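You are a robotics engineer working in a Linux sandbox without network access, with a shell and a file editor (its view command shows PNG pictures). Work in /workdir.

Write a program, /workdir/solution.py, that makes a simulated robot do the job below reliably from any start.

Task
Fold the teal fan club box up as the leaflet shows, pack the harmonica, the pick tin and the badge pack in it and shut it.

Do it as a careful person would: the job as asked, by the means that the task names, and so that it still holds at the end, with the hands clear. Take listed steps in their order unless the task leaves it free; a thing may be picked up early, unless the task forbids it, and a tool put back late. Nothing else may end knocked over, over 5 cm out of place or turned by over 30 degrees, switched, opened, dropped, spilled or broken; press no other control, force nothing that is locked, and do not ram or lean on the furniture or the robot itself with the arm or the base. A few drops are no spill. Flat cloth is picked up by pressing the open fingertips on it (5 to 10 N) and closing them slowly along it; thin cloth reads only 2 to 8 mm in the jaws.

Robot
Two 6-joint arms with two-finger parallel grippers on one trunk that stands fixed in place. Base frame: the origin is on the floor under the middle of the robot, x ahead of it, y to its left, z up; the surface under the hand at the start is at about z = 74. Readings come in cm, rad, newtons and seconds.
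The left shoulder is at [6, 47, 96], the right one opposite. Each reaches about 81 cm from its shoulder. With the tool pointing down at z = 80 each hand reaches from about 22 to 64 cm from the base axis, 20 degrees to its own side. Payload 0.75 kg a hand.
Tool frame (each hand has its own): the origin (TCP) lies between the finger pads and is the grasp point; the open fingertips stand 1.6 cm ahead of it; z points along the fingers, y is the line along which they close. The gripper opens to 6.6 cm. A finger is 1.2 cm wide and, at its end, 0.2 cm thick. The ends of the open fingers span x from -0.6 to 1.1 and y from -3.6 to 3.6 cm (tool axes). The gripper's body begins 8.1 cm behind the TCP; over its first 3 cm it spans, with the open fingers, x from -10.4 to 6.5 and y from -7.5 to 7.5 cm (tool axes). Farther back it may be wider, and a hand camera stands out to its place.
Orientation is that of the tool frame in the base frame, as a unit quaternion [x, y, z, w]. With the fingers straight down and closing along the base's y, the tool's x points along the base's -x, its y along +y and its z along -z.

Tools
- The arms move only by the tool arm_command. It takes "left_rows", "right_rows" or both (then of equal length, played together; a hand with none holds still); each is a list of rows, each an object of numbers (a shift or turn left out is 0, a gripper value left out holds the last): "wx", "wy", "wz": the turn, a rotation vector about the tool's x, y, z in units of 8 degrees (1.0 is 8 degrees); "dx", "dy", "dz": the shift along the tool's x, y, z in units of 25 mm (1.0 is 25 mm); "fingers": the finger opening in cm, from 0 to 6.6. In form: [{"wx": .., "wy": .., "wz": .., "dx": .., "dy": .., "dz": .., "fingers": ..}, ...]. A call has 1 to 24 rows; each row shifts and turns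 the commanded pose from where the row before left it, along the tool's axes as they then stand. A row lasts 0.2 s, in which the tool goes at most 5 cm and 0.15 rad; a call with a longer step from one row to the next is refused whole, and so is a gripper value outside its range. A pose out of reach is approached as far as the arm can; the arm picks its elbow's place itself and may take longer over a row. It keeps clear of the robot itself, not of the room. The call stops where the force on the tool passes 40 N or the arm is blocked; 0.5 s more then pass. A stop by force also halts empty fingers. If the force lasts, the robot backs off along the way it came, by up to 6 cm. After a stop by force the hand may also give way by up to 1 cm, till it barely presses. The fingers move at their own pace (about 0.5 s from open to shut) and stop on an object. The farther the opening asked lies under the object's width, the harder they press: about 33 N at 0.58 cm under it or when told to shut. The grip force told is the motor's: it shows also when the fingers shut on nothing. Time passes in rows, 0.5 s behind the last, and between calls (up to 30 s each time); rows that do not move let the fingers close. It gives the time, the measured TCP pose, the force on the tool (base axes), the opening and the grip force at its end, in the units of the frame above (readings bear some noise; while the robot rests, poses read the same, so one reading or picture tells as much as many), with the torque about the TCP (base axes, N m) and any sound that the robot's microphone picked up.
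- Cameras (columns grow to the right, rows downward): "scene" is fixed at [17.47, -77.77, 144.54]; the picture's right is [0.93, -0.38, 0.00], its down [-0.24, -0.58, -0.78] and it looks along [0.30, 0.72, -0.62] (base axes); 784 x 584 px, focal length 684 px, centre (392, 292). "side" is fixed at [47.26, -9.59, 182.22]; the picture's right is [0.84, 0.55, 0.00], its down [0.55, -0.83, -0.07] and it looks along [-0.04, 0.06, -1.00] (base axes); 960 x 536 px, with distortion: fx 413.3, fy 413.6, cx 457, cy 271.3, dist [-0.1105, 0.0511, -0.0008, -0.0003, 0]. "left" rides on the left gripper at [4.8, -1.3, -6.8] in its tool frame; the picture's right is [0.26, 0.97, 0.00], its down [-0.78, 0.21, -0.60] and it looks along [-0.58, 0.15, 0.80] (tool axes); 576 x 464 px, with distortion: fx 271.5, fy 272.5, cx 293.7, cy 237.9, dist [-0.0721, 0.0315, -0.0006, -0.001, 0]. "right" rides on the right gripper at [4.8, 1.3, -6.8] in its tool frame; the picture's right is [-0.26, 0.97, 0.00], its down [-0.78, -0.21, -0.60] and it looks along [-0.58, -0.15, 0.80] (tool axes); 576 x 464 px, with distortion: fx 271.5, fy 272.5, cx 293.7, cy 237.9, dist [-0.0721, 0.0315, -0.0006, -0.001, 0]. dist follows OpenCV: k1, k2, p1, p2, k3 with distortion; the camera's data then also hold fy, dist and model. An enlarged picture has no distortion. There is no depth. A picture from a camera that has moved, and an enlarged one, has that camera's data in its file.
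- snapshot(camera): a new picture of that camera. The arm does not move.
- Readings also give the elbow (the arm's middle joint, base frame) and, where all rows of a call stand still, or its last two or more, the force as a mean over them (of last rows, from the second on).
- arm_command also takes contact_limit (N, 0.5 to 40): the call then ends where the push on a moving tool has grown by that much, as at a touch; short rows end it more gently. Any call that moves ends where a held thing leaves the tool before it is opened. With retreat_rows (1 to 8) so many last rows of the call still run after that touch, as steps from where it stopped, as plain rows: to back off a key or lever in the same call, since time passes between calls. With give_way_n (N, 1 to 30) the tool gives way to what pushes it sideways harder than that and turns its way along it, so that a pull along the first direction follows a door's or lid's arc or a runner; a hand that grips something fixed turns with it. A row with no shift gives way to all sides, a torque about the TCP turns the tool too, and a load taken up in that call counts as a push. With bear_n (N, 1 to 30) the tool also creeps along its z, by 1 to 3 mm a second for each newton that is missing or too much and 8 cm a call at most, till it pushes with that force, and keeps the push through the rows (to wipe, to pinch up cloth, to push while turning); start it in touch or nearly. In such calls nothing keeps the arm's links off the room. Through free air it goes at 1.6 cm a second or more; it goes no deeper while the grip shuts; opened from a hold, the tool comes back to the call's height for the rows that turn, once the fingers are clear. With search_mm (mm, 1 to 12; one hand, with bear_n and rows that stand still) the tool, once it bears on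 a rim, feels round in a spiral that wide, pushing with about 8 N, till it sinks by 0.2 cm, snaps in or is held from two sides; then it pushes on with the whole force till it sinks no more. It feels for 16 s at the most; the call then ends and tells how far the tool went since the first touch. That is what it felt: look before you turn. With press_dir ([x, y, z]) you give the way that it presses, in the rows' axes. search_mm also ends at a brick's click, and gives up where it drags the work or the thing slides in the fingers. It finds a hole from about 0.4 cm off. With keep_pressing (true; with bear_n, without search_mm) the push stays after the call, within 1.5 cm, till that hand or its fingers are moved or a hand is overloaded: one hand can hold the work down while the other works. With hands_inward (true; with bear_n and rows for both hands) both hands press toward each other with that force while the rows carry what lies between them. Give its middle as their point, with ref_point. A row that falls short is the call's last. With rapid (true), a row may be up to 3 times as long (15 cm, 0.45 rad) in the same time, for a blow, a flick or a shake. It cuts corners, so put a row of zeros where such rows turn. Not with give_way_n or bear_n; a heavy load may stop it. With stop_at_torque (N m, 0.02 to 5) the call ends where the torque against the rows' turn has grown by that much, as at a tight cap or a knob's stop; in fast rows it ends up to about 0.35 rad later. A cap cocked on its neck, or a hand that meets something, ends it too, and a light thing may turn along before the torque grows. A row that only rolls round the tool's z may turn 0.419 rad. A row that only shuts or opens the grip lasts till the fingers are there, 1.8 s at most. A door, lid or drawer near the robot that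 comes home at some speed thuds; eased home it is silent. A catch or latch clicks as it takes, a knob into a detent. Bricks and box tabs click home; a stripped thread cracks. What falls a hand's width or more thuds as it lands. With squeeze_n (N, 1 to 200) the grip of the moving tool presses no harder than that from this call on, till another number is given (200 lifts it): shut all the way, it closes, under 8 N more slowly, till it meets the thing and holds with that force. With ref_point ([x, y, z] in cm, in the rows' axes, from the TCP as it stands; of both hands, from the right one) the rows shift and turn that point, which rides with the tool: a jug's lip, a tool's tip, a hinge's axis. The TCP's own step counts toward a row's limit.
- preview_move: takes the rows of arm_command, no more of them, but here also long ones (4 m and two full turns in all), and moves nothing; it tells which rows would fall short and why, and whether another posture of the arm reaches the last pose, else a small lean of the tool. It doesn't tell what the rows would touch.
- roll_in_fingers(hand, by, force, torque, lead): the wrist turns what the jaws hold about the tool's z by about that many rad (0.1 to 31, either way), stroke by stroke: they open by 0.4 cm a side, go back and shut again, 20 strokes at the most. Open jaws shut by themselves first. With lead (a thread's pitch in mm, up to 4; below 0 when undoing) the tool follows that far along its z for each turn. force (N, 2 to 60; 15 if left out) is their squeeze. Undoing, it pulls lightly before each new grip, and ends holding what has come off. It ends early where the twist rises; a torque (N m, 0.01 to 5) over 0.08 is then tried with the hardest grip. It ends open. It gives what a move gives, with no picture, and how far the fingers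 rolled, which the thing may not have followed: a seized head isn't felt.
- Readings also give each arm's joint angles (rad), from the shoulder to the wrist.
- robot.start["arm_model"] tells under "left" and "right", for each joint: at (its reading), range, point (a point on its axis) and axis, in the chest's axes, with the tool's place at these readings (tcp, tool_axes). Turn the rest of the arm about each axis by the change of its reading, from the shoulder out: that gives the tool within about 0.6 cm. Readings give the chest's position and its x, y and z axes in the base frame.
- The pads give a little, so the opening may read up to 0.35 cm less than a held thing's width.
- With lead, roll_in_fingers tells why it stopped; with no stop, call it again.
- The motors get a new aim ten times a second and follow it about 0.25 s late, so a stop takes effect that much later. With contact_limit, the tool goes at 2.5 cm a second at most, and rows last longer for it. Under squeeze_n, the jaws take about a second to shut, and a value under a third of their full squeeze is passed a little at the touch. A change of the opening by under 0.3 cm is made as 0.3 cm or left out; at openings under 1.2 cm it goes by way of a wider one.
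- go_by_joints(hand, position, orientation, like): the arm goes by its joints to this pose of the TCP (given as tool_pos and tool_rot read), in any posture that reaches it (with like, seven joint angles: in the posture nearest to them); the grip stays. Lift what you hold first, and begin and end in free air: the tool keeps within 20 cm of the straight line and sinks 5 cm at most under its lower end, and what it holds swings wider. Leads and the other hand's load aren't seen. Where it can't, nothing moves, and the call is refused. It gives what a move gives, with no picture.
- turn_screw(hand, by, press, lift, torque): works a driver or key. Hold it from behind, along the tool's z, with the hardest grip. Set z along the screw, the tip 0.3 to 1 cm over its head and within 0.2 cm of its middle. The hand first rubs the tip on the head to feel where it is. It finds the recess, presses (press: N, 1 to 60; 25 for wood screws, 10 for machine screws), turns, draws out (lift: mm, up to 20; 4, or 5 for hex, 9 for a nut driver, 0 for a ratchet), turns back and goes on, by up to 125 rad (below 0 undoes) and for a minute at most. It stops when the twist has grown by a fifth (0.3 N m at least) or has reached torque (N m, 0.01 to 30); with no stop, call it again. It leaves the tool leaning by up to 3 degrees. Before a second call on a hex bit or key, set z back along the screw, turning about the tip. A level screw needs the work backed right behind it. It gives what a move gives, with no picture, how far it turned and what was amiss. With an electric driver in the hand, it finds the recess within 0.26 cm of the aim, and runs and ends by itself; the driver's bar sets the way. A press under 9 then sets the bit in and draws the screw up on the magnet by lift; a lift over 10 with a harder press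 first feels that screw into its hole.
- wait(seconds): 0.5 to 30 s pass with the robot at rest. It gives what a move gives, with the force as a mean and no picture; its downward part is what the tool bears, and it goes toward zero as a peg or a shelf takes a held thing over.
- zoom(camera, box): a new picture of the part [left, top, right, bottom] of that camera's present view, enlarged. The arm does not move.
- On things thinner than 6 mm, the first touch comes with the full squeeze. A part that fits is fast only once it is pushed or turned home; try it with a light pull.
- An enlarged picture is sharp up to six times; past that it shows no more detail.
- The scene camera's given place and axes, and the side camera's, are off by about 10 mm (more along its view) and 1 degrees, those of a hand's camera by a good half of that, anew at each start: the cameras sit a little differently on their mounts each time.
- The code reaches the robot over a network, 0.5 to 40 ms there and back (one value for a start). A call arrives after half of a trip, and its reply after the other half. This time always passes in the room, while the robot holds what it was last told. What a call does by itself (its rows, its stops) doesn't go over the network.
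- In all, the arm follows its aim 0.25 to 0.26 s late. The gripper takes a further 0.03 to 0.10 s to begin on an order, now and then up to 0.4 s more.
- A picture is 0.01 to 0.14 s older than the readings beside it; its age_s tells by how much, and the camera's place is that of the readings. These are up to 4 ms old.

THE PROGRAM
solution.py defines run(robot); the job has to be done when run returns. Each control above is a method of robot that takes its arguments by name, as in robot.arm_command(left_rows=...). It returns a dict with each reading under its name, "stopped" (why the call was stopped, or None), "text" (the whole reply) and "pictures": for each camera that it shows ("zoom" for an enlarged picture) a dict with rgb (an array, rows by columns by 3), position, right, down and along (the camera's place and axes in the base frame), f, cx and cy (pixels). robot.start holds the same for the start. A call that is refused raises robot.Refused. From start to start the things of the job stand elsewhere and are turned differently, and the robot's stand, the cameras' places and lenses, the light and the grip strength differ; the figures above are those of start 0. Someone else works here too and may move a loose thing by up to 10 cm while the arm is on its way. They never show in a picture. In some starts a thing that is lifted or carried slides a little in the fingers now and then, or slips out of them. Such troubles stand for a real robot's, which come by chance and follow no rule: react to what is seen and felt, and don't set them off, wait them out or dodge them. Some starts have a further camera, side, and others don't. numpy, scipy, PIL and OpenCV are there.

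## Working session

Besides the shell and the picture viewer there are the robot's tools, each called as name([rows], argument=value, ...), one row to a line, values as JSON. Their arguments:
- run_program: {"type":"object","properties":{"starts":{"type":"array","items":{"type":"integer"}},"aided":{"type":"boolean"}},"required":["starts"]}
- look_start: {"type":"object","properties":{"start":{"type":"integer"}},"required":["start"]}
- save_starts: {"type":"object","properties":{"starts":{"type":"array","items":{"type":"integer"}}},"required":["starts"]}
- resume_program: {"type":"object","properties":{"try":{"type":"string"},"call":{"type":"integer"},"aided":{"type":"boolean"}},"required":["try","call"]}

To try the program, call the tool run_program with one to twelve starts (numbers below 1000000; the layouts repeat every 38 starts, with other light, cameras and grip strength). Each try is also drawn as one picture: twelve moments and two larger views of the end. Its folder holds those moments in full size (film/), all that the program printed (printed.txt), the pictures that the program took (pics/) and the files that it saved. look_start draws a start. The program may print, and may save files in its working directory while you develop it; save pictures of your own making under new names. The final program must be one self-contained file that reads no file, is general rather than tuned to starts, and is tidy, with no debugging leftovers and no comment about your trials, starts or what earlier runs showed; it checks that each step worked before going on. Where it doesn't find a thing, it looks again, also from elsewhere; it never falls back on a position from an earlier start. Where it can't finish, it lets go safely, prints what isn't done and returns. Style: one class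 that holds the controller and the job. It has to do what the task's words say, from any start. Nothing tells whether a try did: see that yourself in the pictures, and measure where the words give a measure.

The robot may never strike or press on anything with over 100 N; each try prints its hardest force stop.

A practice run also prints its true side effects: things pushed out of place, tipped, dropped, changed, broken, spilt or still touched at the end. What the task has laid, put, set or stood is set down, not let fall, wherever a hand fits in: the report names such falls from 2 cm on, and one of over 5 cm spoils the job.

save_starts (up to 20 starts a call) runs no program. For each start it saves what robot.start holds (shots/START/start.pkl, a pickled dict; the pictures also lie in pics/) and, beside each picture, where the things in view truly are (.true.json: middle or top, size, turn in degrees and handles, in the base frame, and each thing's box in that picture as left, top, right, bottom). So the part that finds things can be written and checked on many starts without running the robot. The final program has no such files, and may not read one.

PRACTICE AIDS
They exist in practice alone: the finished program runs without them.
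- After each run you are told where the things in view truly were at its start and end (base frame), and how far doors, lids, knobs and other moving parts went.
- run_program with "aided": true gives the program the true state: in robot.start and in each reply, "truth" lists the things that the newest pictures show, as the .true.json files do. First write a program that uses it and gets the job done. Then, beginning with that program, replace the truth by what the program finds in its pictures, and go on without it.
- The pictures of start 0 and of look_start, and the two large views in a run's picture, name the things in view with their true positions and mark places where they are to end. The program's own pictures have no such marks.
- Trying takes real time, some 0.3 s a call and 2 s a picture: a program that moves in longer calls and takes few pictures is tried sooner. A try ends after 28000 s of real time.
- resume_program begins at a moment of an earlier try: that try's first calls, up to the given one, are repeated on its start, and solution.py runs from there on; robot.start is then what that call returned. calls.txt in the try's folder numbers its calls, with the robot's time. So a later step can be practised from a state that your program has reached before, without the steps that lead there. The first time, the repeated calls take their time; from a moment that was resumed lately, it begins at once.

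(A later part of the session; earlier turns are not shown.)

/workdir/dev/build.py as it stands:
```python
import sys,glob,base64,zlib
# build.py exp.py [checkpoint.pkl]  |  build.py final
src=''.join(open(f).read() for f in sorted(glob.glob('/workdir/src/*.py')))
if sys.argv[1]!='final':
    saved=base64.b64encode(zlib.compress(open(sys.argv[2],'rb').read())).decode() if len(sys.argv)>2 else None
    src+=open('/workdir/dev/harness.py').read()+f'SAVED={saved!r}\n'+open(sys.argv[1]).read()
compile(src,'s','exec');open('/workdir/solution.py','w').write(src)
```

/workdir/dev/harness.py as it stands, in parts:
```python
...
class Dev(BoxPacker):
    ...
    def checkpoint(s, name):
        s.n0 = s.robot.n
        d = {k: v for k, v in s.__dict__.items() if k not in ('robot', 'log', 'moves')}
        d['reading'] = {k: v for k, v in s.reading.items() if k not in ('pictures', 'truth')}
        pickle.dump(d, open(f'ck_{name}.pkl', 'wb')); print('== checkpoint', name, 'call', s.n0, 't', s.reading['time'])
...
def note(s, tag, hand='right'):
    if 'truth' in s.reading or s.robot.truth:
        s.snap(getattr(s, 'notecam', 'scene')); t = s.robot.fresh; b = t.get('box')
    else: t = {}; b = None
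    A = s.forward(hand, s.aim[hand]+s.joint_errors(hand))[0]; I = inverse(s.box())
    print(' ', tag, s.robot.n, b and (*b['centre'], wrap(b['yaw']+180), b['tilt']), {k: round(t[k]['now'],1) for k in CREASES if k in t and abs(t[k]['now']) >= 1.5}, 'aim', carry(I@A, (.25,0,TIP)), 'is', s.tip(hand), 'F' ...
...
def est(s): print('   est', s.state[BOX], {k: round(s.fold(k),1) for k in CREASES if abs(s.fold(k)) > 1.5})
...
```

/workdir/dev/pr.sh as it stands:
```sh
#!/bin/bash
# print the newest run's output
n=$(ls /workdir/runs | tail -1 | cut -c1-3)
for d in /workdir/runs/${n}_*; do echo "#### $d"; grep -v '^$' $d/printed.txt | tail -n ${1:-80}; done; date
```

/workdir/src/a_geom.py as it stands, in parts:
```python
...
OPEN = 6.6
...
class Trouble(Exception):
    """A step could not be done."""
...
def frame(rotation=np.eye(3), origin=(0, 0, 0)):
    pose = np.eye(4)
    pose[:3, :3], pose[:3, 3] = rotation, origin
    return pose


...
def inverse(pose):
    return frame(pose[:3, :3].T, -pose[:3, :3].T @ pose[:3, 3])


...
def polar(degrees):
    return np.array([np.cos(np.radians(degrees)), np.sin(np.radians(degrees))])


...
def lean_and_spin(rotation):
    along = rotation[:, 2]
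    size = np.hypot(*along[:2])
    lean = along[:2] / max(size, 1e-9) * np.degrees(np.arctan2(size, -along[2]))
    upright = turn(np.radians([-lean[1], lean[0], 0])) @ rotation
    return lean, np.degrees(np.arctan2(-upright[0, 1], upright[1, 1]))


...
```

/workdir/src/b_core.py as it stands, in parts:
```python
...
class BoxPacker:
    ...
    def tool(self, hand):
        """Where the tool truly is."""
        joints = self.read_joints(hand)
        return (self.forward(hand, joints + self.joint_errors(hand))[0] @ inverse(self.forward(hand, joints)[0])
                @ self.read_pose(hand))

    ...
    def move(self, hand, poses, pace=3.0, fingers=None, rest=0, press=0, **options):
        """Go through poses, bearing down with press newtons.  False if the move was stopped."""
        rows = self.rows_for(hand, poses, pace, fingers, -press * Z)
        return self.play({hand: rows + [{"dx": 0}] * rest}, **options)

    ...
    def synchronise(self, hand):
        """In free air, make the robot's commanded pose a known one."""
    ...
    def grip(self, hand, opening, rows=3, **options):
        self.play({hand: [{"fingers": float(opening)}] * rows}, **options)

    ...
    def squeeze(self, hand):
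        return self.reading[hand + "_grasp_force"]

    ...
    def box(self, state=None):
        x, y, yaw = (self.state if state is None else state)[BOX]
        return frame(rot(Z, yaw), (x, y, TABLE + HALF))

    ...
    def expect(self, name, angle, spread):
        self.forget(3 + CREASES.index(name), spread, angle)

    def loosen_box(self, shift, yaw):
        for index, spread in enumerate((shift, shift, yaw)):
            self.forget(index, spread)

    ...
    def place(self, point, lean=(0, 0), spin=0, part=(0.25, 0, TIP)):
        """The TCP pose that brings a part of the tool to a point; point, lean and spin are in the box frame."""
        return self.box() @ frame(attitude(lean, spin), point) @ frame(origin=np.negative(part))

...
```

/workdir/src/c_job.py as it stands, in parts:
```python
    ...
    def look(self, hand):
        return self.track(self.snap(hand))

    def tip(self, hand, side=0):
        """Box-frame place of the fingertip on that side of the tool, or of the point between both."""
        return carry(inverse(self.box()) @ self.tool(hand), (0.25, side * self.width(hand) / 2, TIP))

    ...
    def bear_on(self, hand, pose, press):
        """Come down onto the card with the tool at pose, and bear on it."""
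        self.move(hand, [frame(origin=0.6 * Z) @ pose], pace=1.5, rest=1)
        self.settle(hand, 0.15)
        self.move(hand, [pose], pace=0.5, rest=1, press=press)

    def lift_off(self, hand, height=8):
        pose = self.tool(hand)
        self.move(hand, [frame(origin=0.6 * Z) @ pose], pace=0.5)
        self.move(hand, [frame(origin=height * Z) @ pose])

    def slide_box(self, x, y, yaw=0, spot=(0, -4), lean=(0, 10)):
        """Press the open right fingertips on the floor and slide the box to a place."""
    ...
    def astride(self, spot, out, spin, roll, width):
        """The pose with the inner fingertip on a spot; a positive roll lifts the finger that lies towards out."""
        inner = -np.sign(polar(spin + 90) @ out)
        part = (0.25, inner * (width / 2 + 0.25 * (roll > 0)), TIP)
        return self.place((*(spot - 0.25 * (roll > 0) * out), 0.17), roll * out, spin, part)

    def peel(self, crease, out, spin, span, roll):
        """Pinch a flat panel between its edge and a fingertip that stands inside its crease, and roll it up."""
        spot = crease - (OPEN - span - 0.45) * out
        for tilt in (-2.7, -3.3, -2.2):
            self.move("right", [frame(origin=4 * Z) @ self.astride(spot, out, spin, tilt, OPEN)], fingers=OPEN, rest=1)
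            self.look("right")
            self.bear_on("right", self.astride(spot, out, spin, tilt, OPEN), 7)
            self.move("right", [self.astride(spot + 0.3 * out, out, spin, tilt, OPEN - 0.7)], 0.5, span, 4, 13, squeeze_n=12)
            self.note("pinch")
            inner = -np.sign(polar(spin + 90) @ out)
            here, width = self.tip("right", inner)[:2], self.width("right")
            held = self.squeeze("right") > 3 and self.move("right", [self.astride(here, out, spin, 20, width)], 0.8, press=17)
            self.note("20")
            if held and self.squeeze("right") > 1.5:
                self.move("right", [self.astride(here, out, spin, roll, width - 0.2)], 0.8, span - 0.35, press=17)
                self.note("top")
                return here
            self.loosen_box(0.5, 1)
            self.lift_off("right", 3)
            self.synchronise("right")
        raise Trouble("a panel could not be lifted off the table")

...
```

run_program(starts=[2], aided=true)

```text
start 2: the program ran to its end; ended at 118 s after 85 calls; force stops 0; side effects: w box is still touched; w box left side is still touched; picture: runs/020_start2/film.png
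truly, at the start (base frame, cm): teal fan club box middle [39.8, -9.8, 74.1], turned 174.0 degrees; harmonica middle [49.1, 19.6, 75.8], turned 95.0 degrees; teal fan club box inside top [39.8, -9.9, 74.3], turned 174.0 degrees; pick tin middle [41.1, 18.8, 75.8], turned 95.0 degrees; badge pack middle [31.6, 18.0, 75.9], turned 95.0 degrees; teal fan club box right side middle [29.2, -8.7, 74.1], turned to -0.0 degrees (shut 90.0, open 0.0); teal fan club box right front ear middle [30.3, 2.5, 74.1], turned to -0.0 degrees (shut 90.0, open 0.0); teal fan club box right back ear middle [28.1, -19.8, 74.1], turned to 0.0 degrees (shut 90.0, open 0.0); picking board middle [39.6, 18.7, 74.4], turned 95.0 degrees; teal fan club box front wall middle [40.9, 1.3, 74.1], turned to -0.0 degrees (shut 90.0, open 0.0); teal fan club box back wall middle [38.7, -20.9, 74.1], turned to -0.0 degrees (shut 90.0, open 0.0); teal fan club box wall top middle [41.2, 4.2, 74.1], turned to -0.0 degrees (shut 90.0, open 0.0); teal fan club box inner wall middle [41.5, 7.0, 74.1], turned to 0.0 degrees (shut 90.0, open 0.0); teal fan club box left side middle [50.4, -10.8, 74.1], turned to -0.0 degrees (shut 90.0, open 0.0); teal fan club box right lid wing middle [28.0, -30.9, 74.1], turned to 0.0 degrees (shut 90.0, open 0.0); teal fan club box left front ear middle [51.5, 0.4, 74.1], turned to -0.0 degrees (shut 90.0, open 0.0)
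truly, at the end (base frame, cm): teal fan club box middle [36.3, -20.1, 74.1], turned -180.0 degrees; harmonica middle [49.1, 19.6, 75.8], turned 95.0 degrees; teal fan club box inside top [36.3, -20.3, 74.3], turned -180.0 degrees; pick tin middle [41.1, 18.8, 75.8], turned 95.0 degrees; badge pack middle [31.6, 18.0, 75.9], turned 95.0 degrees; teal fan club box left side middle [43.3, -20.1, 76.4], turned to 117.4 degrees (shut 90.0, open 0.0); teal fan club box left front ear middle [43.3, -8.8, 76.4], turned to -0.0 degrees (shut 90.0, open 0.0); teal fan club box left back ear middle [43.3, -31.2, 76.4], turned to 0.2 degrees (shut 90.0, open 0.0); teal fan club box front wall middle [36.3, -8.9, 74.2], turned to 0.1 degrees (shut 90.0, open 0.0); teal fan club box back wall middle [36.3, -31.3, 74.1], turned to 0.1 degrees (shut 90.0, open 0.0); teal fan club box wall top middle [36.3, -6.1, 74.2], turned to -0.1 degrees (shut 90.0, open 0.0); teal fan club box inner wall middle [36.2, -3.3, 74.2], turned to -0.0 degrees (shut 90.0, open 0.0); teal fan club box right side middle [25.6, -20.1, 74.2], turned to 0.2 degrees (shut 90.0, open 0.0); teal fan club box right front ear middle [25.6, -8.9, 74.2], turned to 0.0 degrees (shut 90.0, open 0.0); teal fan club box right back ear middle [25.7, -31.3, 74.2], turned to 0.2 degrees (shut 90.0, open 0.0); teal fan club box left lid wing middle [46.0, -42.2, 74.2], turned to 0.1 degrees (shut 90.0, open 0.0)
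truly, parts that move: teal fan club box right side turns from 90 (shut) to 0 (open) degrees: -0 at the start, -0 to 0.2 on the way, 0.2 at the end; teal fan club box right front ear turns from 90 (shut) to 0 (open) degrees: -0 at the start, -0 to -0 on the way, 0 at the end; teal fan club box right back ear turns from 90 (shut) to 0 (open) degrees: 0 at the start, 0 to 0.2 on the way, 0.2 at the end; teal fan club box front wall turns from 90 (shut) to 0 (open) degrees: -0 at the start, -0 to 0.2 on the way, 0.1 at the end; teal fan club box back wall turns from 90 (shut) to 0 (open) degrees: -0 at the start, -0 to 0.2 on the way, 0.1 at the end; teal fan club box wall top turns from 90 (shut) to 0 (open) degrees: -0 at the start, -0.1 to -0 on the way, -0.1 at the end; teal fan club box inner wall turns from 90 (shut) to 0 (open) degrees: 0 at the start, 0 to 0 on the way, -0 at the end; teal fan club box left side turns from 90 (shut) to 0 (open) degrees: -0 at the start, -0 to 117.4 on the way, 117.4 at the end
```

```bash
cd /workdir && dev/pr.sh
```

```text
#### /workdir/runs/020_start2
    call 16 true ([39.8, -9.8, 74.1], -6.0, 0) {} est [40.74 -9.68 -5.75]
  slid 35 (35.2, -20.2, 74.1, 0.0, 0) {} aim [-0.03 -4.25  7.  ] is [-0.04 -4.06  6.98] F [1. 1. 2.] w 6.59 0.0
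   est [ 36.1 -20.1  -0.2] {}
== checkpoint slid call 35 t 46.6
  pinch 42 (35.3, -20.1, 74.1, 0.0, 0) {} aim [10.25 -0.    0.03] is [10.21 -0.06 -0.08] F [-2. -0. 14.] w 5.99 10.0
  20 44 (35.3, -20.2, 74.1, 0.0, 0) {'far': 5.0} aim [10.02 -0.06  1.28] is [ 9.71 -0.04  0.95] F [ 3.  3. 11.] w 4.88 0.1
  pinch 53 (35.4, -20.2, 74.1, -1.0, 0) {'far': 5.0} aim [10.25 -0.    0.  ] is [10.45 -0.14 -0.08] F [ 4.  3. 13.] w 5.25 7.3
  20 55 (35.4, -20.2, 74.1, -1.0, 0) {'far': 29.6} aim [10.28 -0.15  1.15] is [10.23 -0.11  1.  ] F [ 6.  5. 10.] w 5.14 4.6
  top 57 (35.0, -20.3, 74.1, -1.0, 0) {'far': 9.1} aim [ 9.5  -0.15  2.17] is [ 9.37 -0.14  1.77] F [ 3.  3. 18.] w 4.4 0.1
  rest 60 (34.7, -20.4, 74.2, -1.0, 0) {'far': 8.2} aim [10.78 -0.15  0.17] is [10.6   0.09  0.05] F [-4. -2. 15.] w 5.88 0.4
  closed 62 (34.9, -20.4, 74.2, 0.0, 0) {'far': 7.3} aim [10.78 -0.15  0.17] is [10.28  0.11 -0.01] F [-4. -1. 16.] w 4.74 7.1
  rolled 64 (34.9, -20.4, 74.1, 0.0, 0) {'far': 55.7} aim [9.42 0.09 2.12] is [9.31 0.26 1.96] F [-1.  2. 20.] w 4.66 6.0
  rest 67 (34.8, -20.4, 74.1, 0.0, 0) {'far': 21.7} aim [11.    0.09  0.17] is [10.79  0.1   0.03] F [-5. -3. 15.] w 6.22 0.0
  closed 69 (35.3, -20.4, 74.2, 0.0, 0) {'far': 21.4} aim [11.    0.09  0.17] is [10.41  0.26 -0.03] F [-5. -2. 18.] w 4.4 7.7
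  rolled 71 (35.3, -20.4, 74.1, 0.0, 0) {'far': 71.1} aim [9.6  0.23 1.99] is [9.5  0.36 1.82] F [ 1.  2. 18.] w 4.22 6.0
  rest 74 (35.2, -20.4, 74.1, 0.0, 0) {'far': 34.5} aim [11.07  0.23  0.17] is [10.77  0.25  0.04] F [-6. -4. 15.] w 5.77 1.3
  closed 76 (35.8, -20.2, 74.1, 0.0, 0) {'far': 34.9} aim [11.07  0.23  0.17] is [10.44  0.41 -0.02] F [-7. -3. 18.] w 3.92 5.5
  rolled 78 (35.8, -20.2, 74.1, 0.0, 0) {'far': 86.6} aim [9.71 0.38 1.81] is [9.56 0.53 1.57] F [ 3.  3. 16.] w 3.55 6.9
  rest 81 (35.8, -20.2, 74.1, 0.0, 0) {'far': 43.4} aim [11.01  0.38  0.17] is [10.97  0.35  0.02] F [-4. -4. 15.] w 5.07 0.0
  closed 83 (36.3, -20.1, 74.1, 0.0, 0) {'far': 47.5} aim [11.01  0.38  0.17] is [10.57  0.54 -0.01] F [-2.  0. 18.] w 3.18 5.3
  rolled 85 (36.3, -20.1, 74.1, 0.0, 0) {'far': 117.3} aim [9.97 0.51 1.54] is [9.32 0.68 0.65] F [ 1.  5. 10.] w 1.37 5.6
Traceback (most recent call last):
  File "solution.py", line 856, in run
    try: experiment(j)
         ~~~~~~~~~~^^^
  File "solution.py", line 873, in experiment
    j.raise_side('far');j.est()
    ~~~~~~~~~~~~^^^^^^^
  File "solution.py", line 782, in raise_side
    raise Trouble(f"the {name} side could not be raised")
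<run_path>.Trouble: the far side could not be raised
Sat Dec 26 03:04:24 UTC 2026
```

```bash
cd /workdir && python3 - <<'E'
s=open('src/c_job.py').read()
i=s.index("    def peel(")
s=s[:i]+'''    def stand_astride(self, spot, out, spin, tilt):
        self.move("right", [frame(origin=4 * Z) @ self.astride(spot, out, spin, tilt, OPEN)], fingers=OPEN, rest=1)
        self.look("right")
        self.bear_on("right", self.astride(spot, out, spin, tilt, OPEN), 7)

    def pinch_and_roll(self, out, spin, opening, roll):
        """Shut the fingers on a panel's edge and roll about the inner one.  Gives that one's place."""
        inner = -np.sign(polar(spin + 90) @ out)
        self.grip("right", opening, 7, squeeze_n=13)
        self.note("closed")
        spot, width = self.tip("right", inner)[:2], self.width("right")
        self.move("right", [self.astride(spot, out, spin, min(roll, 44) if width < 1 else roll, width)], 0.8, press=15, rest=1)
        self.note("rolled")
        return self.tip("right", inner)[:2] + 0.25 * out

    def roll_back(self, spot, out, spin, roll, tilt):
        """Let the panel spring back, and stand open astride it again."""
        width = self.width("right")
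        self.move("right", [self.astride(spot, out, spin, roll - 24, width)], 1.2, press=10)
        wide = min(OPEN, width + 1.5)
        self.move("right", [self.astride(spot, out, spin, roll - 28, wide), self.astride(spot, out, spin, tilt, wide)],
                  1.2, wide, press=7)
        self.note("rest")

    def peel(self, crease, out, spin, span, roll):
        """Pinch a flat panel between its edge and a fingertip that stands inside its crease, and roll it up."""
        for tilt in (-2.7, -3.4, -2.2, -4):
            self.stand_astride(crease - (OPEN - span - 0.55) * out, out, spin, tilt)
            for again in (True, False):
                spot = self.pinch_and_roll(out, spin, span - 0.4, roll)
                if self.squeeze("right") > 2:
                    return spot
                self.roll_back(spot - 0.3 * out, out, spin, roll, tilt)
            self.loosen_box(0.8, 2)
            self.lift_off("right", 3)
            self.synchronise("right")
        raise Trouble("a panel could not be lifted off the table")

    def raise_side(self, name):
        """Ratchet a side up with the right hand, then clamp it and bend it well past upright."""
        out = np.array([1.0 if name == "far" else -1.0, 0])
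        crease, spin = 8.15 * out, 90
        spot = self.peel(crease, out, spin, 5.0, 46)
        for _ in range(6):
            self.roll_back(spot, out, spin, 46, 0)
            spot = self.pinch_and_roll(out, spin, 0, 46)
            if self.width("right") < 1:
                break
        else:
            raise Trouble(f"the {name} side could not be raised")
        self.move("right", [self.astride(spot, out, spin, 0, self.width("right"))], 1.2, press=8)
        self.grip("right", 4.5)
        self.state[:2] += self.box()[:2, :2] @ (spot + 0.25 * out - crease)
        self.loosen_box(0.8, 2)
        self.expect(name, 68, 6)
        self.lift_off("right")
        self.synchronise("right")
        self.look("right")
        self.note("done")
'''
open('src/c_job.py','w').write(s)
E
cat > dev/e7.py <<'E'
def experiment(j):
    j.raise_side('far');j.est()
    j.slide_box(40,-21);j.note('slid');j.est()
    j.raise_side('near');j.est()
    j.checkpoint('sides')
E
python3 dev/build.py dev/e7.py runs/020_start2/ck_slid.pkl
```

```text
(no output)
```

resume_program(try="020_start2", call=35, aided=true)

```text
start 2: the program ran to its end; ended at 237 s after 147 calls; force stops 0; side effects: none; picture: runs/021_start2/film.png
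truly, at the start (base frame, cm): teal fan club box middle [39.8, -9.8, 74.1], turned 174.0 degrees; harmonica middle [49.1, 19.6, 75.8], turned 95.0 degrees; teal fan club box inside top [39.8, -9.9, 74.3], turned 174.0 degrees; pick tin middle [41.1, 18.8, 75.8], turned 95.0 degrees; badge pack middle [31.6, 18.0, 75.9], turned 95.0 degrees; teal fan club box right side middle [29.2, -8.7, 74.1], turned to -0.0 degrees (shut 90.0, open 0.0); teal fan club box right front ear middle [30.3, 2.5, 74.1], turned to -0.0 degrees (shut 90.0, open 0.0); teal fan club box right back ear middle [28.1, -19.8, 74.1], turned to 0.0 degrees (shut 90.0, open 0.0); picking board middle [39.6, 18.7, 74.4], turned 95.0 degrees; teal fan club box front wall middle [40.9, 1.3, 74.1], turned to -0.0 degrees (shut 90.0, open 0.0); teal fan club box back wall middle [38.7, -20.9, 74.1], turned to -0.0 degrees (shut 90.0, open 0.0); teal fan club box wall top middle [41.2, 4.2, 74.1], turned to -0.0 degrees (shut 90.0, open 0.0); teal fan club box inner wall middle [41.5, 7.0, 74.1], turned to 0.0 degrees (shut 90.0, open 0.0); teal fan club box left side middle [50.4, -10.8, 74.1], turned to -0.0 degrees (shut 90.0, open 0.0); teal fan club box right lid wing middle [28.0, -30.9, 74.1], turned to 0.0 degrees (shut 90.0, open 0.0); teal fan club box left front ear middle [51.5, 0.4, 74.1], turned to -0.0 degrees (shut 90.0, open 0.0)
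truly, at the end (base frame, cm): teal fan club box middle [34.6, -20.1, 74.1], turned -179.0 degrees; harmonica middle [49.1, 19.6, 75.8], turned 95.0 degrees; teal fan club box inside top [34.6, -20.2, 74.3], turned -179.0 degrees; pick tin middle [41.1, 18.8, 75.8], turned 95.0 degrees; badge pack middle [31.6, 18.0, 75.9], turned 95.0 degrees; teal fan club box right side middle [25.4, -20.3, 76.4], turned to 65.7 degrees (shut 90.0, open 0.0); teal fan club box right front ear middle [25.1, -9.0, 76.4], turned to 0.3 degrees (shut 90.0, open 0.0); teal fan club box right back ear middle [25.6, -31.4, 76.4], turned to 0.2 degrees (shut 90.0, open 0.0); teal fan club box front wall middle [34.3, -8.9, 74.2], turned to 0.2 degrees (shut 90.0, open 0.0); teal fan club box back wall middle [34.8, -31.2, 74.2], turned to 0.0 degrees (shut 90.0, open 0.0); teal fan club box wall top middle [34.2, -6.0, 74.2], turned to -0.1 degrees (shut 90.0, open 0.0); teal fan club box left side middle [43.8, -19.9, 76.4], turned to 63.9 degrees (shut 90.0, open 0.0); teal fan club box inner wall middle [34.2, -3.3, 74.2], turned to -0.0 degrees (shut 90.0, open 0.0); teal fan club box left front ear middle [43.5, -8.6, 76.4], turned to 0.1 degrees (shut 90.0, open 0.0); teal fan club box left back ear middle [44.0, -31.0, 76.4], turned to 0.4 degrees (shut 90.0, open 0.0); teal fan club box right lid wing middle [25.4, -42.4, 74.2], turned to 0.2 degrees (shut 90.0, open 0.0)
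truly, parts that move: teal fan club box right side turns from 90 (shut) to 0 (open) degrees: -0 at the start, -0 to 125.9 on the way, 65.7 at the end; teal fan club box right front ear turns from 90 (shut) to 0 (open) degrees: -0 at the start, -0 to 0.4 on the way, 0.3 at the end; teal fan club box right back ear turns from 90 (shut) to 0 (open) degrees: 0 at the start, 0 to 0.2 on the way, 0.2 at the end; teal fan club box front wall turns from 90 (shut) to 0 (open) degrees: -0 at the start, -0 to 0.4 on the way, 0.2 at the end; teal fan club box back wall turns from 90 (shut) to 0 (open) degrees: -0 at the start, -0 to 0.3 on the way, 0 at the end; teal fan club box wall top turns from 90 (shut) to 0 (open) degrees: -0 at the start, -0.1 to -0 on the way, -0.1 at the end; teal fan club box inner wall turns from 90 (shut) to 0 (open) degrees: 0 at the start, 0 to 0 on the way, -0 at the end; teal fan club box left side turns from 90 (shut) to 0 (open) degrees: -0 at the start, -0 to 124.5 on the way, 63.9 at the end
```

```bash
cd /workdir && dev/pr.sh
```

```text
#### /workdir/runs/021_start2
  closed 44 (35.2, -20.2, 74.1, 0.0, 0) {} aim [10.4  -0.    0.01] is [10.62 -0.06 -0.09] F [ 4.  1. 11.] w 4.85 5.8
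  rolled 46 (35.1, -20.2, 74.2, -1.0, 0) {} aim [ 9.8  -0.06  2.09] is [9.65 0.11 1.74] F [-3. -0. 18.] w 4.44 0.0
  rest 49 (35.0, -20.2, 74.1, 0.0, 0) {} aim [11.03  0.08  0.03] is [10.95 -0.01 -0.08] F [-8. -5. 12.] w 5.88 0.0
  closed 51 (35.3, -20.1, 74.1, -1.0, 0) {} aim [11.03  0.08  0.03] is [10.98  0.02 -0.09] F [-3. -2. 14.] w 4.7 1.7
  rolled 53 (35.3, -20.1, 74.1, -1.0, 0) {} aim [10.19  0.01  2.04] is [10.05  0.18  1.79] F [-1.  1. 18.] w 4.44 0.0
  rest 56 (35.1, -20.3, 74.1, -1.0, 0) {} aim [11.43  0.17  0.03] is [11.19  0.26 -0.11] F [-8. -4. 12.] w 5.92 0.3
  closed 67 (35.2, -20.3, 74.1, -1.0, 0) {} aim [10.39 -0.   -0.03] is [10.68  0.01 -0.1 ] F [-1. -0. 13.] w 5.0 10.1
  rolled 69 (35.1, -20.3, 74.1, -1.0, 0) {'far': 9.4} aim [9.84 0.01 2.15] is [9.64 0.1  1.81] F [ 2.  3. 14.] w 4.44 0.1
  rest 72 (34.7, -20.5, 74.1, -1.0, 0) {'far': 9.2} aim [11.01  0.09 -0.01] is [10.89  0.2  -0.07] F [-6. -4. 10.] w 5.92 0.1
  closed 74 (35.3, -20.4, 74.2, -1.0, 0) {'far': 8.5} aim [11.01  0.09 -0.01] is [10.9   0.22 -0.08] F [ 0.  0. 11.] w 4.66 0.7
  rolled 76 (35.3, -20.4, 74.2, -1.0, 0) {'far': 9.3} aim [10.11  0.21  2.03] is [10.01  0.36  1.75] F [-0.  2. 17.] w 4.4 0.1
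  rest 79 (35.1, -20.5, 74.1, -1.0, 0) {'far': 9.1} aim [11.38  0.35 -0.  ] is [11.25  0.66 -0.07] F [-8. -4. 12.] w 5.88 0.1
  closed 89 (35.2, -20.4, 74.1, -1.0, 0) {'far': 10.8} aim [10.4  -0.    0.04] is [10.43  0.   -0.08] F [-6. -3. 12.] w 4.88 6.7
  rolled 91 (35.2, -20.5, 74.1, -1.0, 0) {'far': 59.2} aim [9.61 0.   2.1 ] is [9.66 0.09 1.98] F [ 2.  1. 19.] w 4.4 20.5
  rest 94 (35.1, -20.5, 74.2, -1.0, 0) {'far': 19.6} aim [11.34  0.1   0.17] is [11.14 -0.05  0.06] F [-8. -6. 18.] w 5.99 2.0
  closed 96 (35.9, -20.2, 74.2, -2.0, 0) {'far': 19.1} aim [11.34  0.1   0.17] is [11.16  0.07  0.05] F [-8. -5. 16.] w 4.37 12.4
  rolled 98 (35.9, -20.2, 74.1, -2.0, 0) {'far': 66.0} aim [10.41  0.06  1.92] is [10.26  0.3   1.83] F [-4. -1. 23.] w 4.37 12.0
  rest 101 (36.0, -20.2, 74.1, -2.0, 0) {'far': 31.7} aim [11.93  0.29  0.17] is [11.77  0.24  0.03] F [-8. -4. 14.] w 5.88 1.1
  closed 103 (36.6, -20.2, 74.1, -1.0, 0) {'far': 30.0} aim [11.93  0.29  0.17] is [11.54  0.45  0.01] F [-9. -4. 14.] w 4.03 13.0
  rolled 105 (36.6, -20.2, 74.1, -1.0, 0) {'far': 78.8} aim [10.85  0.44  1.8 ] is [10.69  0.61  1.7 ] F [-1.  1. 20.] w 3.77 12.4
  rest 108 (36.7, -20.2, 74.1, -1.0, 0) {'far': 38.0} aim [12.27  0.62  0.17] is [11.94  0.53  0.02] F [-10.  -5.  14.] w 5.33 2.2
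  closed 110 (38.4, -20.0, 74.1, -1.0, 0) {'far': 73.2} aim [12.27  0.62  0.17] is [11.76  0.95  0.02] F [-9. -3. 18.] w 1.15 7.4
  rolled 112 (38.7, -20.0, 74.1, -1.0, 0) {'far': 124.5} aim [11.51  0.94  0.76] is [11.57  0.99  0.35] F [ 6.  5. 16.] w 0.59 12.8
  done 119 (37.6, -20.6, 74.1, 1.0, 0) {'far': 64.9} aim [9.95 0.2  7.85] is [10.03  0.26  7.83] F [ 5.  3. -0.] w 4.55 0.1
   est [ 38.69 -20.53   0.18] {'far': np.float64(69.8)}
  slid 129 (38.5, -20.3, 74.2, 1.0, 0) {'far': 64.8} aim [-0.07 -3.98  7.  ] is [ 0.11 -3.9   6.92] F [1. 1. 2.] w 6.59 0.0
   est [ 39.4  -20.37   0.76] {'far': np.float64(68.9)}
  closed 138 (38.1, -20.2, 74.1, 1.0, 0) {'far': 64.6} aim [-10.4   -0.     0.01] is [-10.63  -0.12   0.  ] F [-2. -2. 18.] w 5.62 13.1
  rolled 140 (38.4, -20.2, 74.1, 1.0, 0) {'near': 9.6, 'far': 64.5} aim [-9.7  -0.08  2.37] is [-10.02  -0.18   1.83] F [-4. -1.  7.] w 4.51 0.1
  rest 143 (38.7, -20.2, 74.1, 1.0, 0) {'near': 9.4, 'far': 64.5} aim [-11.41  -0.17   0.03] is [-11.15  -0.22   0.01] F [5. 4. 1.] w 6.03 0.1
  closed 145 (38.0, -20.1, 74.1, 2.0, 0) {'near': 9.2, 'far': 64.4} aim [-11.41  -0.17   0.03] is [-11.19  -0.2    0.08] F [2. 2. 1.] w 4.62 0.1
  rolled 147 (38.0, -20.1, 74.1, 2.0, 0) {'near': 8.0, 'far': 64.4} aim [-10.42  -0.2    2.01] is [-10.46  -0.28   1.84] F [-3. -2. 14.] w 4.44 0.0
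  rest 150 (38.3, -20.1, 74.1, 1.0, 0) {'near': 8.2, 'far': 64.4} aim [-11.84  -0.27   0.03] is [-11.49  -0.37   0.  ] F [5. 3. 2.] w 5.96 0.7
  closed 159 (38.0, -20.0, 74.2, 2.0, 0) {'near': 8.3, 'far': 64.3} aim [-10.4   -0.    -0.03] is [-10.98   0.18  -0.01] F [-8. -8. 26.] w 4.85 6.7
  rolled 161 (38.0, -20.0, 74.1, 2.0, 0) {'near': 57.1, 'far': 64.3} aim [-10.16   0.24   2.09] is [-10.12   0.15   1.9 ] F [-3. -2. 17.] w 4.7 3.3
  rest 164 (38.2, -20.0, 74.1, 2.0, 0) {'near': 24.4, 'far': 64.3} aim [-11.85   0.19   0.17] is [-11.5    0.3    0.18] F [4. 3. 4.] w 6.22 0.7
  closed 166 (37.2, -19.9, 74.1, 2.0, 0) {'near': 26.6, 'far': 64.2} aim [-11.85   0.19   0.17] is [-11.62   0.33   0.36] F [3. 2. 7.] w 3.77 11.9
  rolled 168 (37.2, -19.9, 74.1, 2.0, 0) {'near': 72.9, 'far': 64.2} aim [-10.97   0.34   1.71] is [-10.62   0.28   1.92] F [-3. -3. 23.] w 3.85 13.9
  rest 171 (36.9, -19.9, 74.1, 2.0, 0) {'near': 36.0, 'far': 64.2} aim [-12.21   0.29   0.17] is [-11.9    0.26   0.14] F [5. 3. 0.] w 5.33 1.1
  closed 173 (34.7, -20.0, 74.2, 1.0, 0) {'near': 86.5, 'far': 64.0} aim [-12.21   0.29   0.17] is [-11.85   0.47   0.41] F [3. 1. 0.] w 0.22 27.1
  rolled 175 (34.5, -20.1, 74.1, 1.0, 0) {'near': 125.9, 'far': 64.0} aim [-11.75   0.47   0.42] is [-11.9    0.45   0.28] F [-7. -5. 17.] w 0.33 14.2
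  done 182 (34.6, -20.1, 74.1, 1.0, 0) {'near': 65.7, 'far': 63.9} aim [-8.06  0.54  8.12] is [-7.99  0.58  8.1 ] F [2. 2. 0.] w 4.48 0.0
   est [ 35.38 -19.86   1.36] {'near': np.float64(69.6), 'far': np.float64(68.6)}
== checkpoint sides call 182 t 237.0
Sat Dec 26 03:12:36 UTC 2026
```

```bash
cd /workdir && python3 - <<'E'
s=open('src/c_job.py').read()
i=s.index("    def stand_astride(");k=s.index("    def raise_side(")
s=s[:i]+'''    def roll_up(self, out, spin, roll):
        """Roll the hand about its inner fingertip.  Gives that one's place."""
        inner = -np.sign(polar(spin + 90) @ out)
        spot, width = self.tip("right", inner)[:2], self.width("right")
        self.move("right", [self.astride(spot, out, spin, min(roll, 44) if width < 1 else roll, width)], 0.8, press=16, rest=1)
        self.note("rolled")
        return self.tip("right", inner)[:2] + 0.25 * out

    def roll_back(self, spot, out, spin, roll):
        """Let the panel spring back, and stand open astride it again."""
        width = self.width("right")
        self.move("right", [self.astride(spot, out, spin, roll - 24, width)], 1.2, press=10)
        wide = min(OPEN, width + 1.5)
        self.move("right", [self.astride(spot, out, spin, roll - 28, wide), self.astride(spot, out, spin, 0, wide)],
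                  1.2, wide, press=7)
        self.note("rest")

    def peel(self, crease, out, spin, span, roll):
        """Pinch a flat panel between its edge and a fingertip that stands inside its crease, and roll it up."""
        spot = crease - (OPEN - span - 0.55) * out
        for tilt in (-3, -3.7, -2.3, -3, -4.4, -3):
            self.move("right", [frame(origin=4 * Z) @ self.astride(spot, out, spin, tilt, OPEN)], fingers=OPEN, rest=1)
            self.look("right")
            self.bear_on("right", self.astride(spot, out, spin, tilt, OPEN), 10)
            self.grip("right", span - 1, 5, squeeze_n=6)
            self.note("closed")
            self.move("right", [self.astride(spot, out, spin, tilt + 1.5, OPEN)], 0.1, press=14, rest=3)
            self.note("eased")
            pivot = self.roll_up(out, spin, roll)
            if self.squeeze("right") > 2:
                return pivot
            self.loosen_box(0.8, 2)
            self.expect(self.panel, None, 5)
            self.lift_off("right", 3)
            self.synchronise("right")
        raise Trouble("a panel could not be lifted off the table")

'''+s[k:]
s=s.replace('''            self.roll_back(spot, out, spin, 46, 0)
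            spot = self.pinch_and_roll(out, spin, 0, 46)
''','''            self.roll_back(spot, out, spin, 46)
            self.grip("right", 0, 7, squeeze_n=11)
            self.note("closed")
            spot = self.roll_up(out, spin, 46)
''').replace("        crease, spin = 8.15 * out, 90\n","        crease, spin, self.panel = 8.15 * out, 90, name\n")
open('src/c_job.py','w').write(s)
E
cat > dev/e7.py <<'E'
def experiment(j):
    for name,out,v in (('far',np.array([1.,0]),0),('near',np.array([-1.,0]),0)):
        j.panel=name
        if name=='near': j.slide_box(40,-21)
        spot=j.peel(8.15*out+(0,v),out,90,5,46)
        j.roll_back(spot,out,90,46)
        j.loosen_box(.8,2);j.expect(name,20,6);j.lift_off('right');j.synchronise('right')
E
python3 dev/build.py dev/e7.py runs/020_start2/ck_slid.pkl
```

```text
(no output)
```

resume_program(try="020_start2", call=35, aided=true)

```text
start 2: the program ran to its end; ended at 167 s after 91 calls; force stops 0; side effects: none; picture: runs/022_start2/film.png
truly, at the start (base frame, cm): teal fan club box middle [39.8, -9.8, 74.1], turned 174.0 degrees; harmonica middle [49.1, 19.6, 75.8], turned 95.0 degrees; teal fan club box inside top [39.8, -9.9, 74.3], turned 174.0 degrees; pick tin middle [41.1, 18.8, 75.8], turned 95.0 degrees; badge pack middle [31.6, 18.0, 75.9], turned 95.0 degrees; teal fan club box right side middle [29.2, -8.7, 74.1], turned to -0.0 degrees (shut 90.0, open 0.0); teal fan club box right front ear middle [30.3, 2.5, 74.1], turned to -0.0 degrees (shut 90.0, open 0.0); teal fan club box right back ear middle [28.1, -19.8, 74.1], turned to 0.0 degrees (shut 90.0, open 0.0); picking board middle [39.6, 18.7, 74.4], turned 95.0 degrees; teal fan club box front wall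 middle [40.9, 1.3, 74.1], turned to -0.0 degrees (shut 90.0, open 0.0); teal fan club box back wall middle [38.7, -20.9, 74.1], turned to -0.0 degrees (shut 90.0, open 0.0); teal fan club box wall top middle [41.2, 4.2, 74.1], turned to -0.0 degrees (shut 90.0, open 0.0); teal fan club box inner wall middle [41.5, 7.0, 74.1], turned to 0.0 degrees (shut 90.0, open 0.0); teal fan club box left side middle [50.4, -10.8, 74.1], turned to -0.0 degrees (shut 90.0, open 0.0); teal fan club box right lid wing middle [28.0, -30.9, 74.1], turned to 0.0 degrees (shut 90.0, open 0.0); teal fan club box left front ear middle [51.5, 0.4, 74.1], turned to -0.0 degrees (shut 90.0, open 0.0)
truly, at the end (base frame, cm): teal fan club box middle [38.5, -20.1, 74.2], turned 180.0 degrees; harmonica middle [49.1, 19.6, 75.8], turned 95.0 degrees; teal fan club box inside top [38.5, -20.3, 74.3], turned 180.0 degrees; pick tin middle [41.1, 18.8, 75.8], turned 95.0 degrees; badge pack middle [31.6, 18.0, 75.9], turned 95.0 degrees; teal fan club box right side middle [28.0, -20.0, 75.0], turned to 19.7 degrees (shut 90.0, open 0.0); teal fan club box right front ear middle [28.1, -8.8, 75.0], turned to 0.3 degrees (shut 90.0, open 0.0); teal fan club box right back ear middle [28.0, -31.1, 75.0], turned to 0.2 degrees (shut 90.0, open 0.0); teal fan club box front wall middle [38.6, -8.9, 74.2], turned to 0.3 degrees (shut 90.0, open 0.0); teal fan club box back wall middle [38.5, -31.3, 74.2], turned to -0.0 degrees (shut 90.0, open 0.0); teal fan club box wall top middle [38.6, -6.1, 74.2], turned to -0.0 degrees (shut 90.0, open 0.0); teal fan club box inner wall middle [38.7, -3.3, 74.2], turned to -0.0 degrees (shut 90.0, open 0.0); teal fan club box left side middle [48.8, -20.2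, 75.5], turned to 33.7 degrees (shut 90.0, open 0.0); teal fan club box right lid wing middle [28.7, -42.2, 74.2], turned to 0.1 degrees (shut 90.0, open 0.0); teal fan club box left front ear middle [48.9, -8.9, 75.5], turned to 0.1 degrees (shut 90.0, open 0.0); teal fan club box left back ear middle [48.7, -31.3, 75.5], turned to 0.2 degrees (shut 90.0, open 0.0)
truly, parts that move: teal fan club box right side turns from 90 (shut) to 0 (open) degrees: -0 at the start, -0.2 to 48.4 on the way, 19.7 at the end; teal fan club box right front ear turns from 90 (shut) to 0 (open) degrees: -0 at the start, -0 to 0.3 on the way, 0.3 at the end; teal fan club box right back ear turns from 90 (shut) to 0 (open) degrees: 0 at the start, 0 to 0.2 on the way, 0.2 at the end; teal fan club box front wall turns from 90 (shut) to 0 (open) degrees: -0 at the start, -0.1 to 0.7 on the way, 0.3 at the end; teal fan club box back wall turns from 90 (shut) to 0 (open) degrees: -0 at the start, -1.9 to 0.7 on the way, -0 at the end; teal fan club box wall top turns from 90 (shut) to 0 (open) degrees: -0 at the start, -0.1 to -0 on the way, -0 at the end; teal fan club box inner wall turns from 90 (shut) to 0 (open) degrees: 0 at the start, 0 to 0 on the way, -0 at the end; teal fan club box left side turns from 90 (shut) to 0 (open) degrees: -0 at the start, -0 to 74.3 on the way, 33.7 at the end
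```

```bash
cd /workdir && dev/pr.sh
```

```text
#### /workdir/runs/022_start2
  closed 45 (35.5, -20.1, 74.1, 0.0, 0) {} aim [10.39 -0.   -0.  ] is [10.66 -0.21 -0.09] F [ 2.  1. 16.] w 5.51 4.5
  eased 47 (35.5, -20.1, 74.1, 0.0, 0) {'far': 2.1} aim [10.4   0.    0.08] is [10.61 -0.22 -0.03] F [8. 3. 7.] w 5.48 7.7
  rolled 49 (35.6, -20.2, 74.1, -1.0, 0) {'far': 5.4} aim [ 9.7  -0.22  2.32] is [ 9.26 -0.07  1.52] F [ 0.  2. 12.] w 3.85 0.0
  closed 60 (34.9, -19.9, 74.3, -1.0, 1) {'far': 3.0} aim [10.39 -0.   -0.04] is [10.55 -0.1  -0.09] F [-3. -3. 12.] w 4.33 7.2
  eased 62 (34.9, -19.9, 74.2, -1.0, 0) {'far': 3.4} aim [10.4   0.    0.04] is [10.54 -0.11 -0.02] F [9. 5. 7.] w 4.33 6.9
  rolled 64 (34.9, -19.9, 74.5, -1.0, 2) {'far': 2.3} aim [ 9.8  -0.1   1.91] is [9.69 0.05 1.56] F [-1.  2. 17.] w 3.89 0.0
  closed 74 (35.0, -19.9, 74.1, -1.0, 0) {'far': 5.1} aim [10.4  -0.    0.04] is [10.22 -0.17 -0.09] F [-2. -3. 17.] w 6.14 7.1
  eased 76 (35.0, -19.9, 74.1, -1.0, 0) {'far': 6.5} aim [10.4   0.    0.12] is [10.21 -0.17 -0.04] F [ 7.  4. 10.] w 6.1 6.6
  rolled 78 (34.1, -20.1, 74.1, -1.0, 0) {'far': 24.3} aim [ 9.2  -0.15  2.54] is [ 8.86 -0.38  1.59] F [ 4.  3. 10.] w 3.85 0.0
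  closed 89 (34.2, -20.2, 74.1, -1.0, 0) {'far': 24.3} aim [10.39 -0.   -0.  ] is [10.54 -0.01 -0.1 ] F [-3. -4. 15.] w 5.33 4.3
  eased 91 (34.2, -20.2, 74.1, -1.0, 0) {'far': 24.8} aim [10.4   0.    0.08] is [10.34 -0.02 -0.03] F [ 5.  4. 10.] w 4.88 5.3
  rolled 93 (33.9, -20.3, 74.1, -2.0, 0) {'far': 74.3} aim [ 9.52 -0.03  2.1 ] is [ 9.54 -0.05  1.69] F [ 4.  4. 14.] w 4.07 3.5
  rest 96 (33.8, -20.4, 74.1, -2.0, 0) {'far': 33.7} aim [11.15 -0.07  0.17] is [10.88  0.13  0.07] F [-6. -4. 12.] w 5.62 1.2
  closed 116 (38.5, -20.0, 74.1, -1.0, 0) {'far': 33.7} aim [-10.4  -0.   -0. ] is [-11.07  -0.2   -0.  ] F [-5. -5. 29.] w 5.62 4.8
  eased 118 (38.5, -20.0, 74.1, -1.0, 0) {'far': 33.7} aim [-10.4    0.     0.08] is [-10.71  -0.13   0.06] F [ -9. -11.  26.] w 4.96 6.9
  rolled 120 (38.5, -20.0, 74.1, -1.0, 0) {'near': 48.4, 'far': 33.7} aim [-9.87 -0.13  2.13] is [-9.94 -0.19  1.97] F [-5. -3. 16.] w 4.66 4.1
  rest 123 (38.6, -20.1, 74.1, 0.0, 0) {'near': 19.7, 'far': 33.7} aim [-11.65  -0.19   0.17] is [-11.42  -0.26   0.18] F [4. 3. 2.] w 6.18 1.0
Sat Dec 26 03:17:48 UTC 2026
```

```bash
cd /workdir && cat > dev/e7.py <<'E'
def experiment(j):
    for name,out,v in (('far',np.array([1.,0]),0),('near',np.array([-1.,0]),0)):
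        if name=='near': j.slide_box(40,-21)
        spin=90;tilt=-3;spot=(8.15-1.05)*out;span=5
        j.move("right", [frame(origin=4 * Z) @ j.astride(spot, out, spin, tilt, OPEN)], fingers=OPEN, rest=1)
        j.look("right")
        j.bear_on("right", j.astride(spot, out, spin, tilt, OPEN), 10)
        j.note('down')
        j.grip("right", span - 1, 5, squeeze_n=6)
        j.note("closed")
        inner = -np.sign(polar(spin + 90) @ out)
        spot, width = j.tip("right", inner)[:2], j.width("right")
        for roll in (-1,2,6,10,15,20,25,30,38,46):
            j.move("right", [j.astride(spot, out, spin, roll, width)], 0.8, press=16)
            j.note(str(roll)); print('      tips',j.tip('right',inner),j.tip('right',-inner), 'roll',lean_and_spin((inverse(j.box())@j.tool('right'))[:3,:3]))
            if roll>5 and j.squeeze('right')<1: break
        j.loosen_box(.8,2);j.expect(name,20,6);j.lift_off('right');j.synchronise('right')
E
python3 dev/build.py dev/e7.py runs/020_start2/ck_slid.pkl
```

```text
(no output)
```

resume_program(try="020_start2", call=35, aided=true)

```text
start 2: the program ran to its end; ended at 99 s after 53 calls; force stops 0; side effects: none; picture: runs/023_start2/film.png
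truly, at the start (base frame, cm): teal fan club box middle [39.8, -9.8, 74.1], turned 174.0 degrees; harmonica middle [49.1, 19.6, 75.8], turned 95.0 degrees; teal fan club box inside top [39.8, -9.9, 74.3], turned 174.0 degrees; pick tin middle [41.1, 18.8, 75.8], turned 95.0 degrees; badge pack middle [31.6, 18.0, 75.9], turned 95.0 degrees; teal fan club box right side middle [29.2, -8.7, 74.1], turned to -0.0 degrees (shut 90.0, open 0.0); teal fan club box right front ear middle [30.3, 2.5, 74.1], turned to -0.0 degrees (shut 90.0, open 0.0); teal fan club box right back ear middle [28.1, -19.8, 74.1], turned to 0.0 degrees (shut 90.0, open 0.0); picking board middle [39.6, 18.7, 74.4], turned 95.0 degrees; teal fan club box front wall middle [40.9, 1.3, 74.1], turned to -0.0 degrees (shut 90.0, open 0.0); teal fan club box back wall middle [38.7, -20.9, 74.1], turned to -0.0 degrees (shut 90.0, open 0.0); teal fan club box wall top middle [41.2, 4.2, 74.1], turned to -0.0 degrees (shut 90.0, open 0.0); teal fan club box inner wall middle [41.5, 7.0, 74.1], turned to 0.0 degrees (shut 90.0, open 0.0); teal fan club box left side middle [50.4, -10.8, 74.1], turned to -0.0 degrees (shut 90.0, open 0.0); teal fan club box right lid wing middle [28.0, -30.9, 74.1], turned to 0.0 degrees (shut 90.0, open 0.0); teal fan club box left front ear middle [51.5, 0.4, 74.1], turned to -0.0 degrees (shut 90.0, open 0.0)
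truly, at the end (base frame, cm): teal fan club box middle [37.6, -20.1, 74.1], turned -179.0 degrees; harmonica middle [49.1, 19.6, 75.8], turned 95.0 degrees; teal fan club box inside top [37.6, -20.3, 74.3], turned -179.0 degrees; pick tin middle [41.1, 18.8, 75.8], turned 95.0 degrees; badge pack middle [31.6, 18.0, 75.9], turned 95.0 degrees; teal fan club box right side middle [27.0, -20.3, 74.2], turned to 1.3 degrees (shut 90.0, open 0.0); teal fan club box right front ear middle [26.8, -9.0, 74.2], turned to -0.0 degrees (shut 90.0, open 0.0); teal fan club box right back ear middle [27.1, -31.4, 74.2], turned to 0.2 degrees (shut 90.0, open 0.0); teal fan club box front wall middle [37.5, -8.9, 74.2], turned to 0.3 degrees (shut 90.0, open 0.0); teal fan club box back wall middle [37.8, -31.3, 74.1], turned to 0.0 degrees (shut 90.0, open 0.0); teal fan club box wall top middle [37.4, -6.1, 74.2], turned to -0.0 degrees (shut 90.0, open 0.0); teal fan club box inner wall middle [37.4, -3.3, 74.2], turned to 0.0 degrees (shut 90.0, open 0.0); teal fan club box left side middle [48.3, -20.0, 74.2], turned to 0.2 degrees (shut 90.0, open 0.0); teal fan club box left front ear middle [48.1, -8.7, 74.2], turned to 0.3 degrees (shut 90.0, open 0.0); teal fan club box right lid wing middle [28.3, -42.4, 74.2], turned to 0.0 degrees (shut 90.0, open 0.0); teal fan club box left back ear middle [48.4, -31.1, 74.2], turned to 0.2 degrees (shut 90.0, open 0.0)
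truly, parts that move: teal fan club box right side turns from 90 (shut) to 0 (open) degrees: -0 at the start, -0 to 3.3 on the way, 1.3 at the end; teal fan club box right front ear turns from 90 (shut) to 0 (open) degrees: -0 at the start, -0 to -0 on the way, -0 at the end; teal fan club box right back ear turns from 90 (shut) to 0 (open) degrees: 0 at the start, 0 to 0.2 on the way, 0.2 at the end; teal fan club box front wall turns from 90 (shut) to 0 (open) degrees: -0 at the start, -0 to 0.7 on the way, 0.3 at the end; teal fan club box back wall turns from 90 (shut) to 0 (open) degrees: -0 at the start, -0 to 0.1 on the way, 0 at the end; teal fan club box wall top turns from 90 (shut) to 0 (open) degrees: -0 at the start, -0 to -0 on the way, -0 at the end; teal fan club box inner wall turns from 90 (shut) to 0 (open) degrees: 0 at the start, 0 to 0 on the way, 0 at the end; teal fan club box left side turns from 90 (shut) to 0 (open) degrees: -0 at the start, -0 to 13.3 on the way, 0.2 at the end
```

```bash
cd /workdir && dev/pr.sh
```

```text
#### /workdir/runs/023_start2
  down 42 (35.2, -20.2, 74.1, 0.0, 0) {} aim [10.39 -0.   -0.  ] is [10.26 -0.22 -0.06] F [-9. -6. 21.] w 6.47 0.0
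  closed 44 (35.5, -20.1, 74.1, 0.0, 0) {} aim [10.39 -0.   -0.  ] is [10.62 -0.22 -0.1 ] F [-4. -2. 14.] w 5.48 6.8
  -1 46 (35.5, -20.1, 74.1, 0.0, 0) {'far': 1.9} aim [10.62 -0.21  0.12] is [10.61 -0.22 -0.03] F [ 7.  4. 10.] w 5.48 6.0
      tips [ 7.87 -0.22  0.04] [13.35 -0.22 -0.1 ] roll (array([-1.38, -0.2 ]), np.float64(89.94391782080635))
  2 48 (35.5, -20.1, 74.1, 0.0, 0) {'far': 5.3} aim [10.62 -0.21  0.27] is [10.62 -0.21  0.14] F [ 8.  5. 10.] w 5.44 6.2
      tips [ 7.9  -0.21  0.07] [13.34 -0.21  0.22] roll (array([1.65, 0.05]), np.float64(90.00301783956014))
  6 50 (35.5, -20.1, 74.1, 0.0, 0) {'far': 9.5} aim [10.6  -0.21  0.48] is [10.6  -0.24  0.31] F [ 6.  5. 12.] w 5.44 5.5
      tips [ 7.89 -0.24  0.06] [13.31 -0.24  0.57] roll (array([ 5.38, -0.2 ]), np.float64(90.01306480555924))
  10 52 (35.5, -20.1, 74.1, 0.0, 0) {'far': 13.3} aim [10.58 -0.21  0.69] is [10.55 -0.23  0.56] F [ 6.  4. 10.] w 5.44 5.5
      tips [ 7.87 -0.23  0.1 ] [13.24 -0.24  1.02] roll (array([ 9.73, -0.12]), np.float64(89.94888381994218))
  15 54 (35.6, -20.1, 74.1, -1.0, 0) {} aim [10.52 -0.21  0.94] is [10.06 -0.23  0.6 ] F [ 1.  3. 12.] w 4.22 0.0
      tips [ 8.02 -0.22  0.08] [12.11 -0.23  1.12] roll (array([14.22, -0.52]), np.float64(89.76170349841816))
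  down 73 (38.2, -20.1, 74.1, 0.0, 0) {} aim [-10.4  -0.   -0. ] is [-10.52  -0.18   0.  ] F [-1. -3. 25.] w 6.59 0.1
  closed 75 (38.1, -20.1, 74.1, 1.0, 0) {} aim [-10.4  -0.   -0. ] is [-10.9   -0.09  -0.01] F [-4. -4. 31.] w 5.77 4.0
  -1 77 (38.1, -20.1, 74.1, 1.0, 0) {} aim [-10.91  -0.04   0.12] is [-10.68  -0.05   0.08] F [-3. -4. 16.] w 5.22 6.6
      tips [-8.07 -0.05  0.12] [-13.29  -0.05   0.04] roll (array([ 0.93, -0.01]), np.float64(89.96714163158148))
  2 79 (38.1, -20.1, 74.1, 1.0, 0) {'near': 3.3} aim [-10.9   -0.04   0.28] is [-10.63  -0.07   0.21] F [-3. -6. 20.] w 5.22 6.8
      tips [-8.02 -0.07  0.13] [-13.24  -0.07   0.29] roll (array([-1.7 ,  0.03]), np.float64(89.99382759703053))
  6 81 (37.9, -20.1, 74.1, 1.0, 0) {} aim [-10.89  -0.04   0.5 ] is [-10.29  -0.06   0.35] F [ 2. -2. 16.] w 4.18 1.7
      tips [-8.21 -0.07  0.15] [-12.37  -0.05   0.56] roll (array([-5.67,  0.26]), np.float64(89.7460799604855))
  10 83 (37.8, -20.1, 74.1, 1.0, 0) {} aim [-10.86  -0.04   0.71] is [-10.23  -0.09   0.46] F [ 2. -2. 14.] w 3.92 1.1
      tips [-8.3  -0.09  0.14] [-12.16  -0.08   0.79] roll (array([-9.47,  0.14]), np.float64(89.76359532929474))
  15 85 (37.8, -20.1, 74.1, 1.0, 0) {} aim [-10.8   -0.04   0.98] is [-10.23  -0.11   0.67] F [ 1. -1. 11.] w 3.92 0.9
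      tips [-8.33 -0.11  0.18] [-12.13  -0.11   1.16] roll (array([-14.44,   0.13]), np.float64(90.01003818783396))
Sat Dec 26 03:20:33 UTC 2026
```

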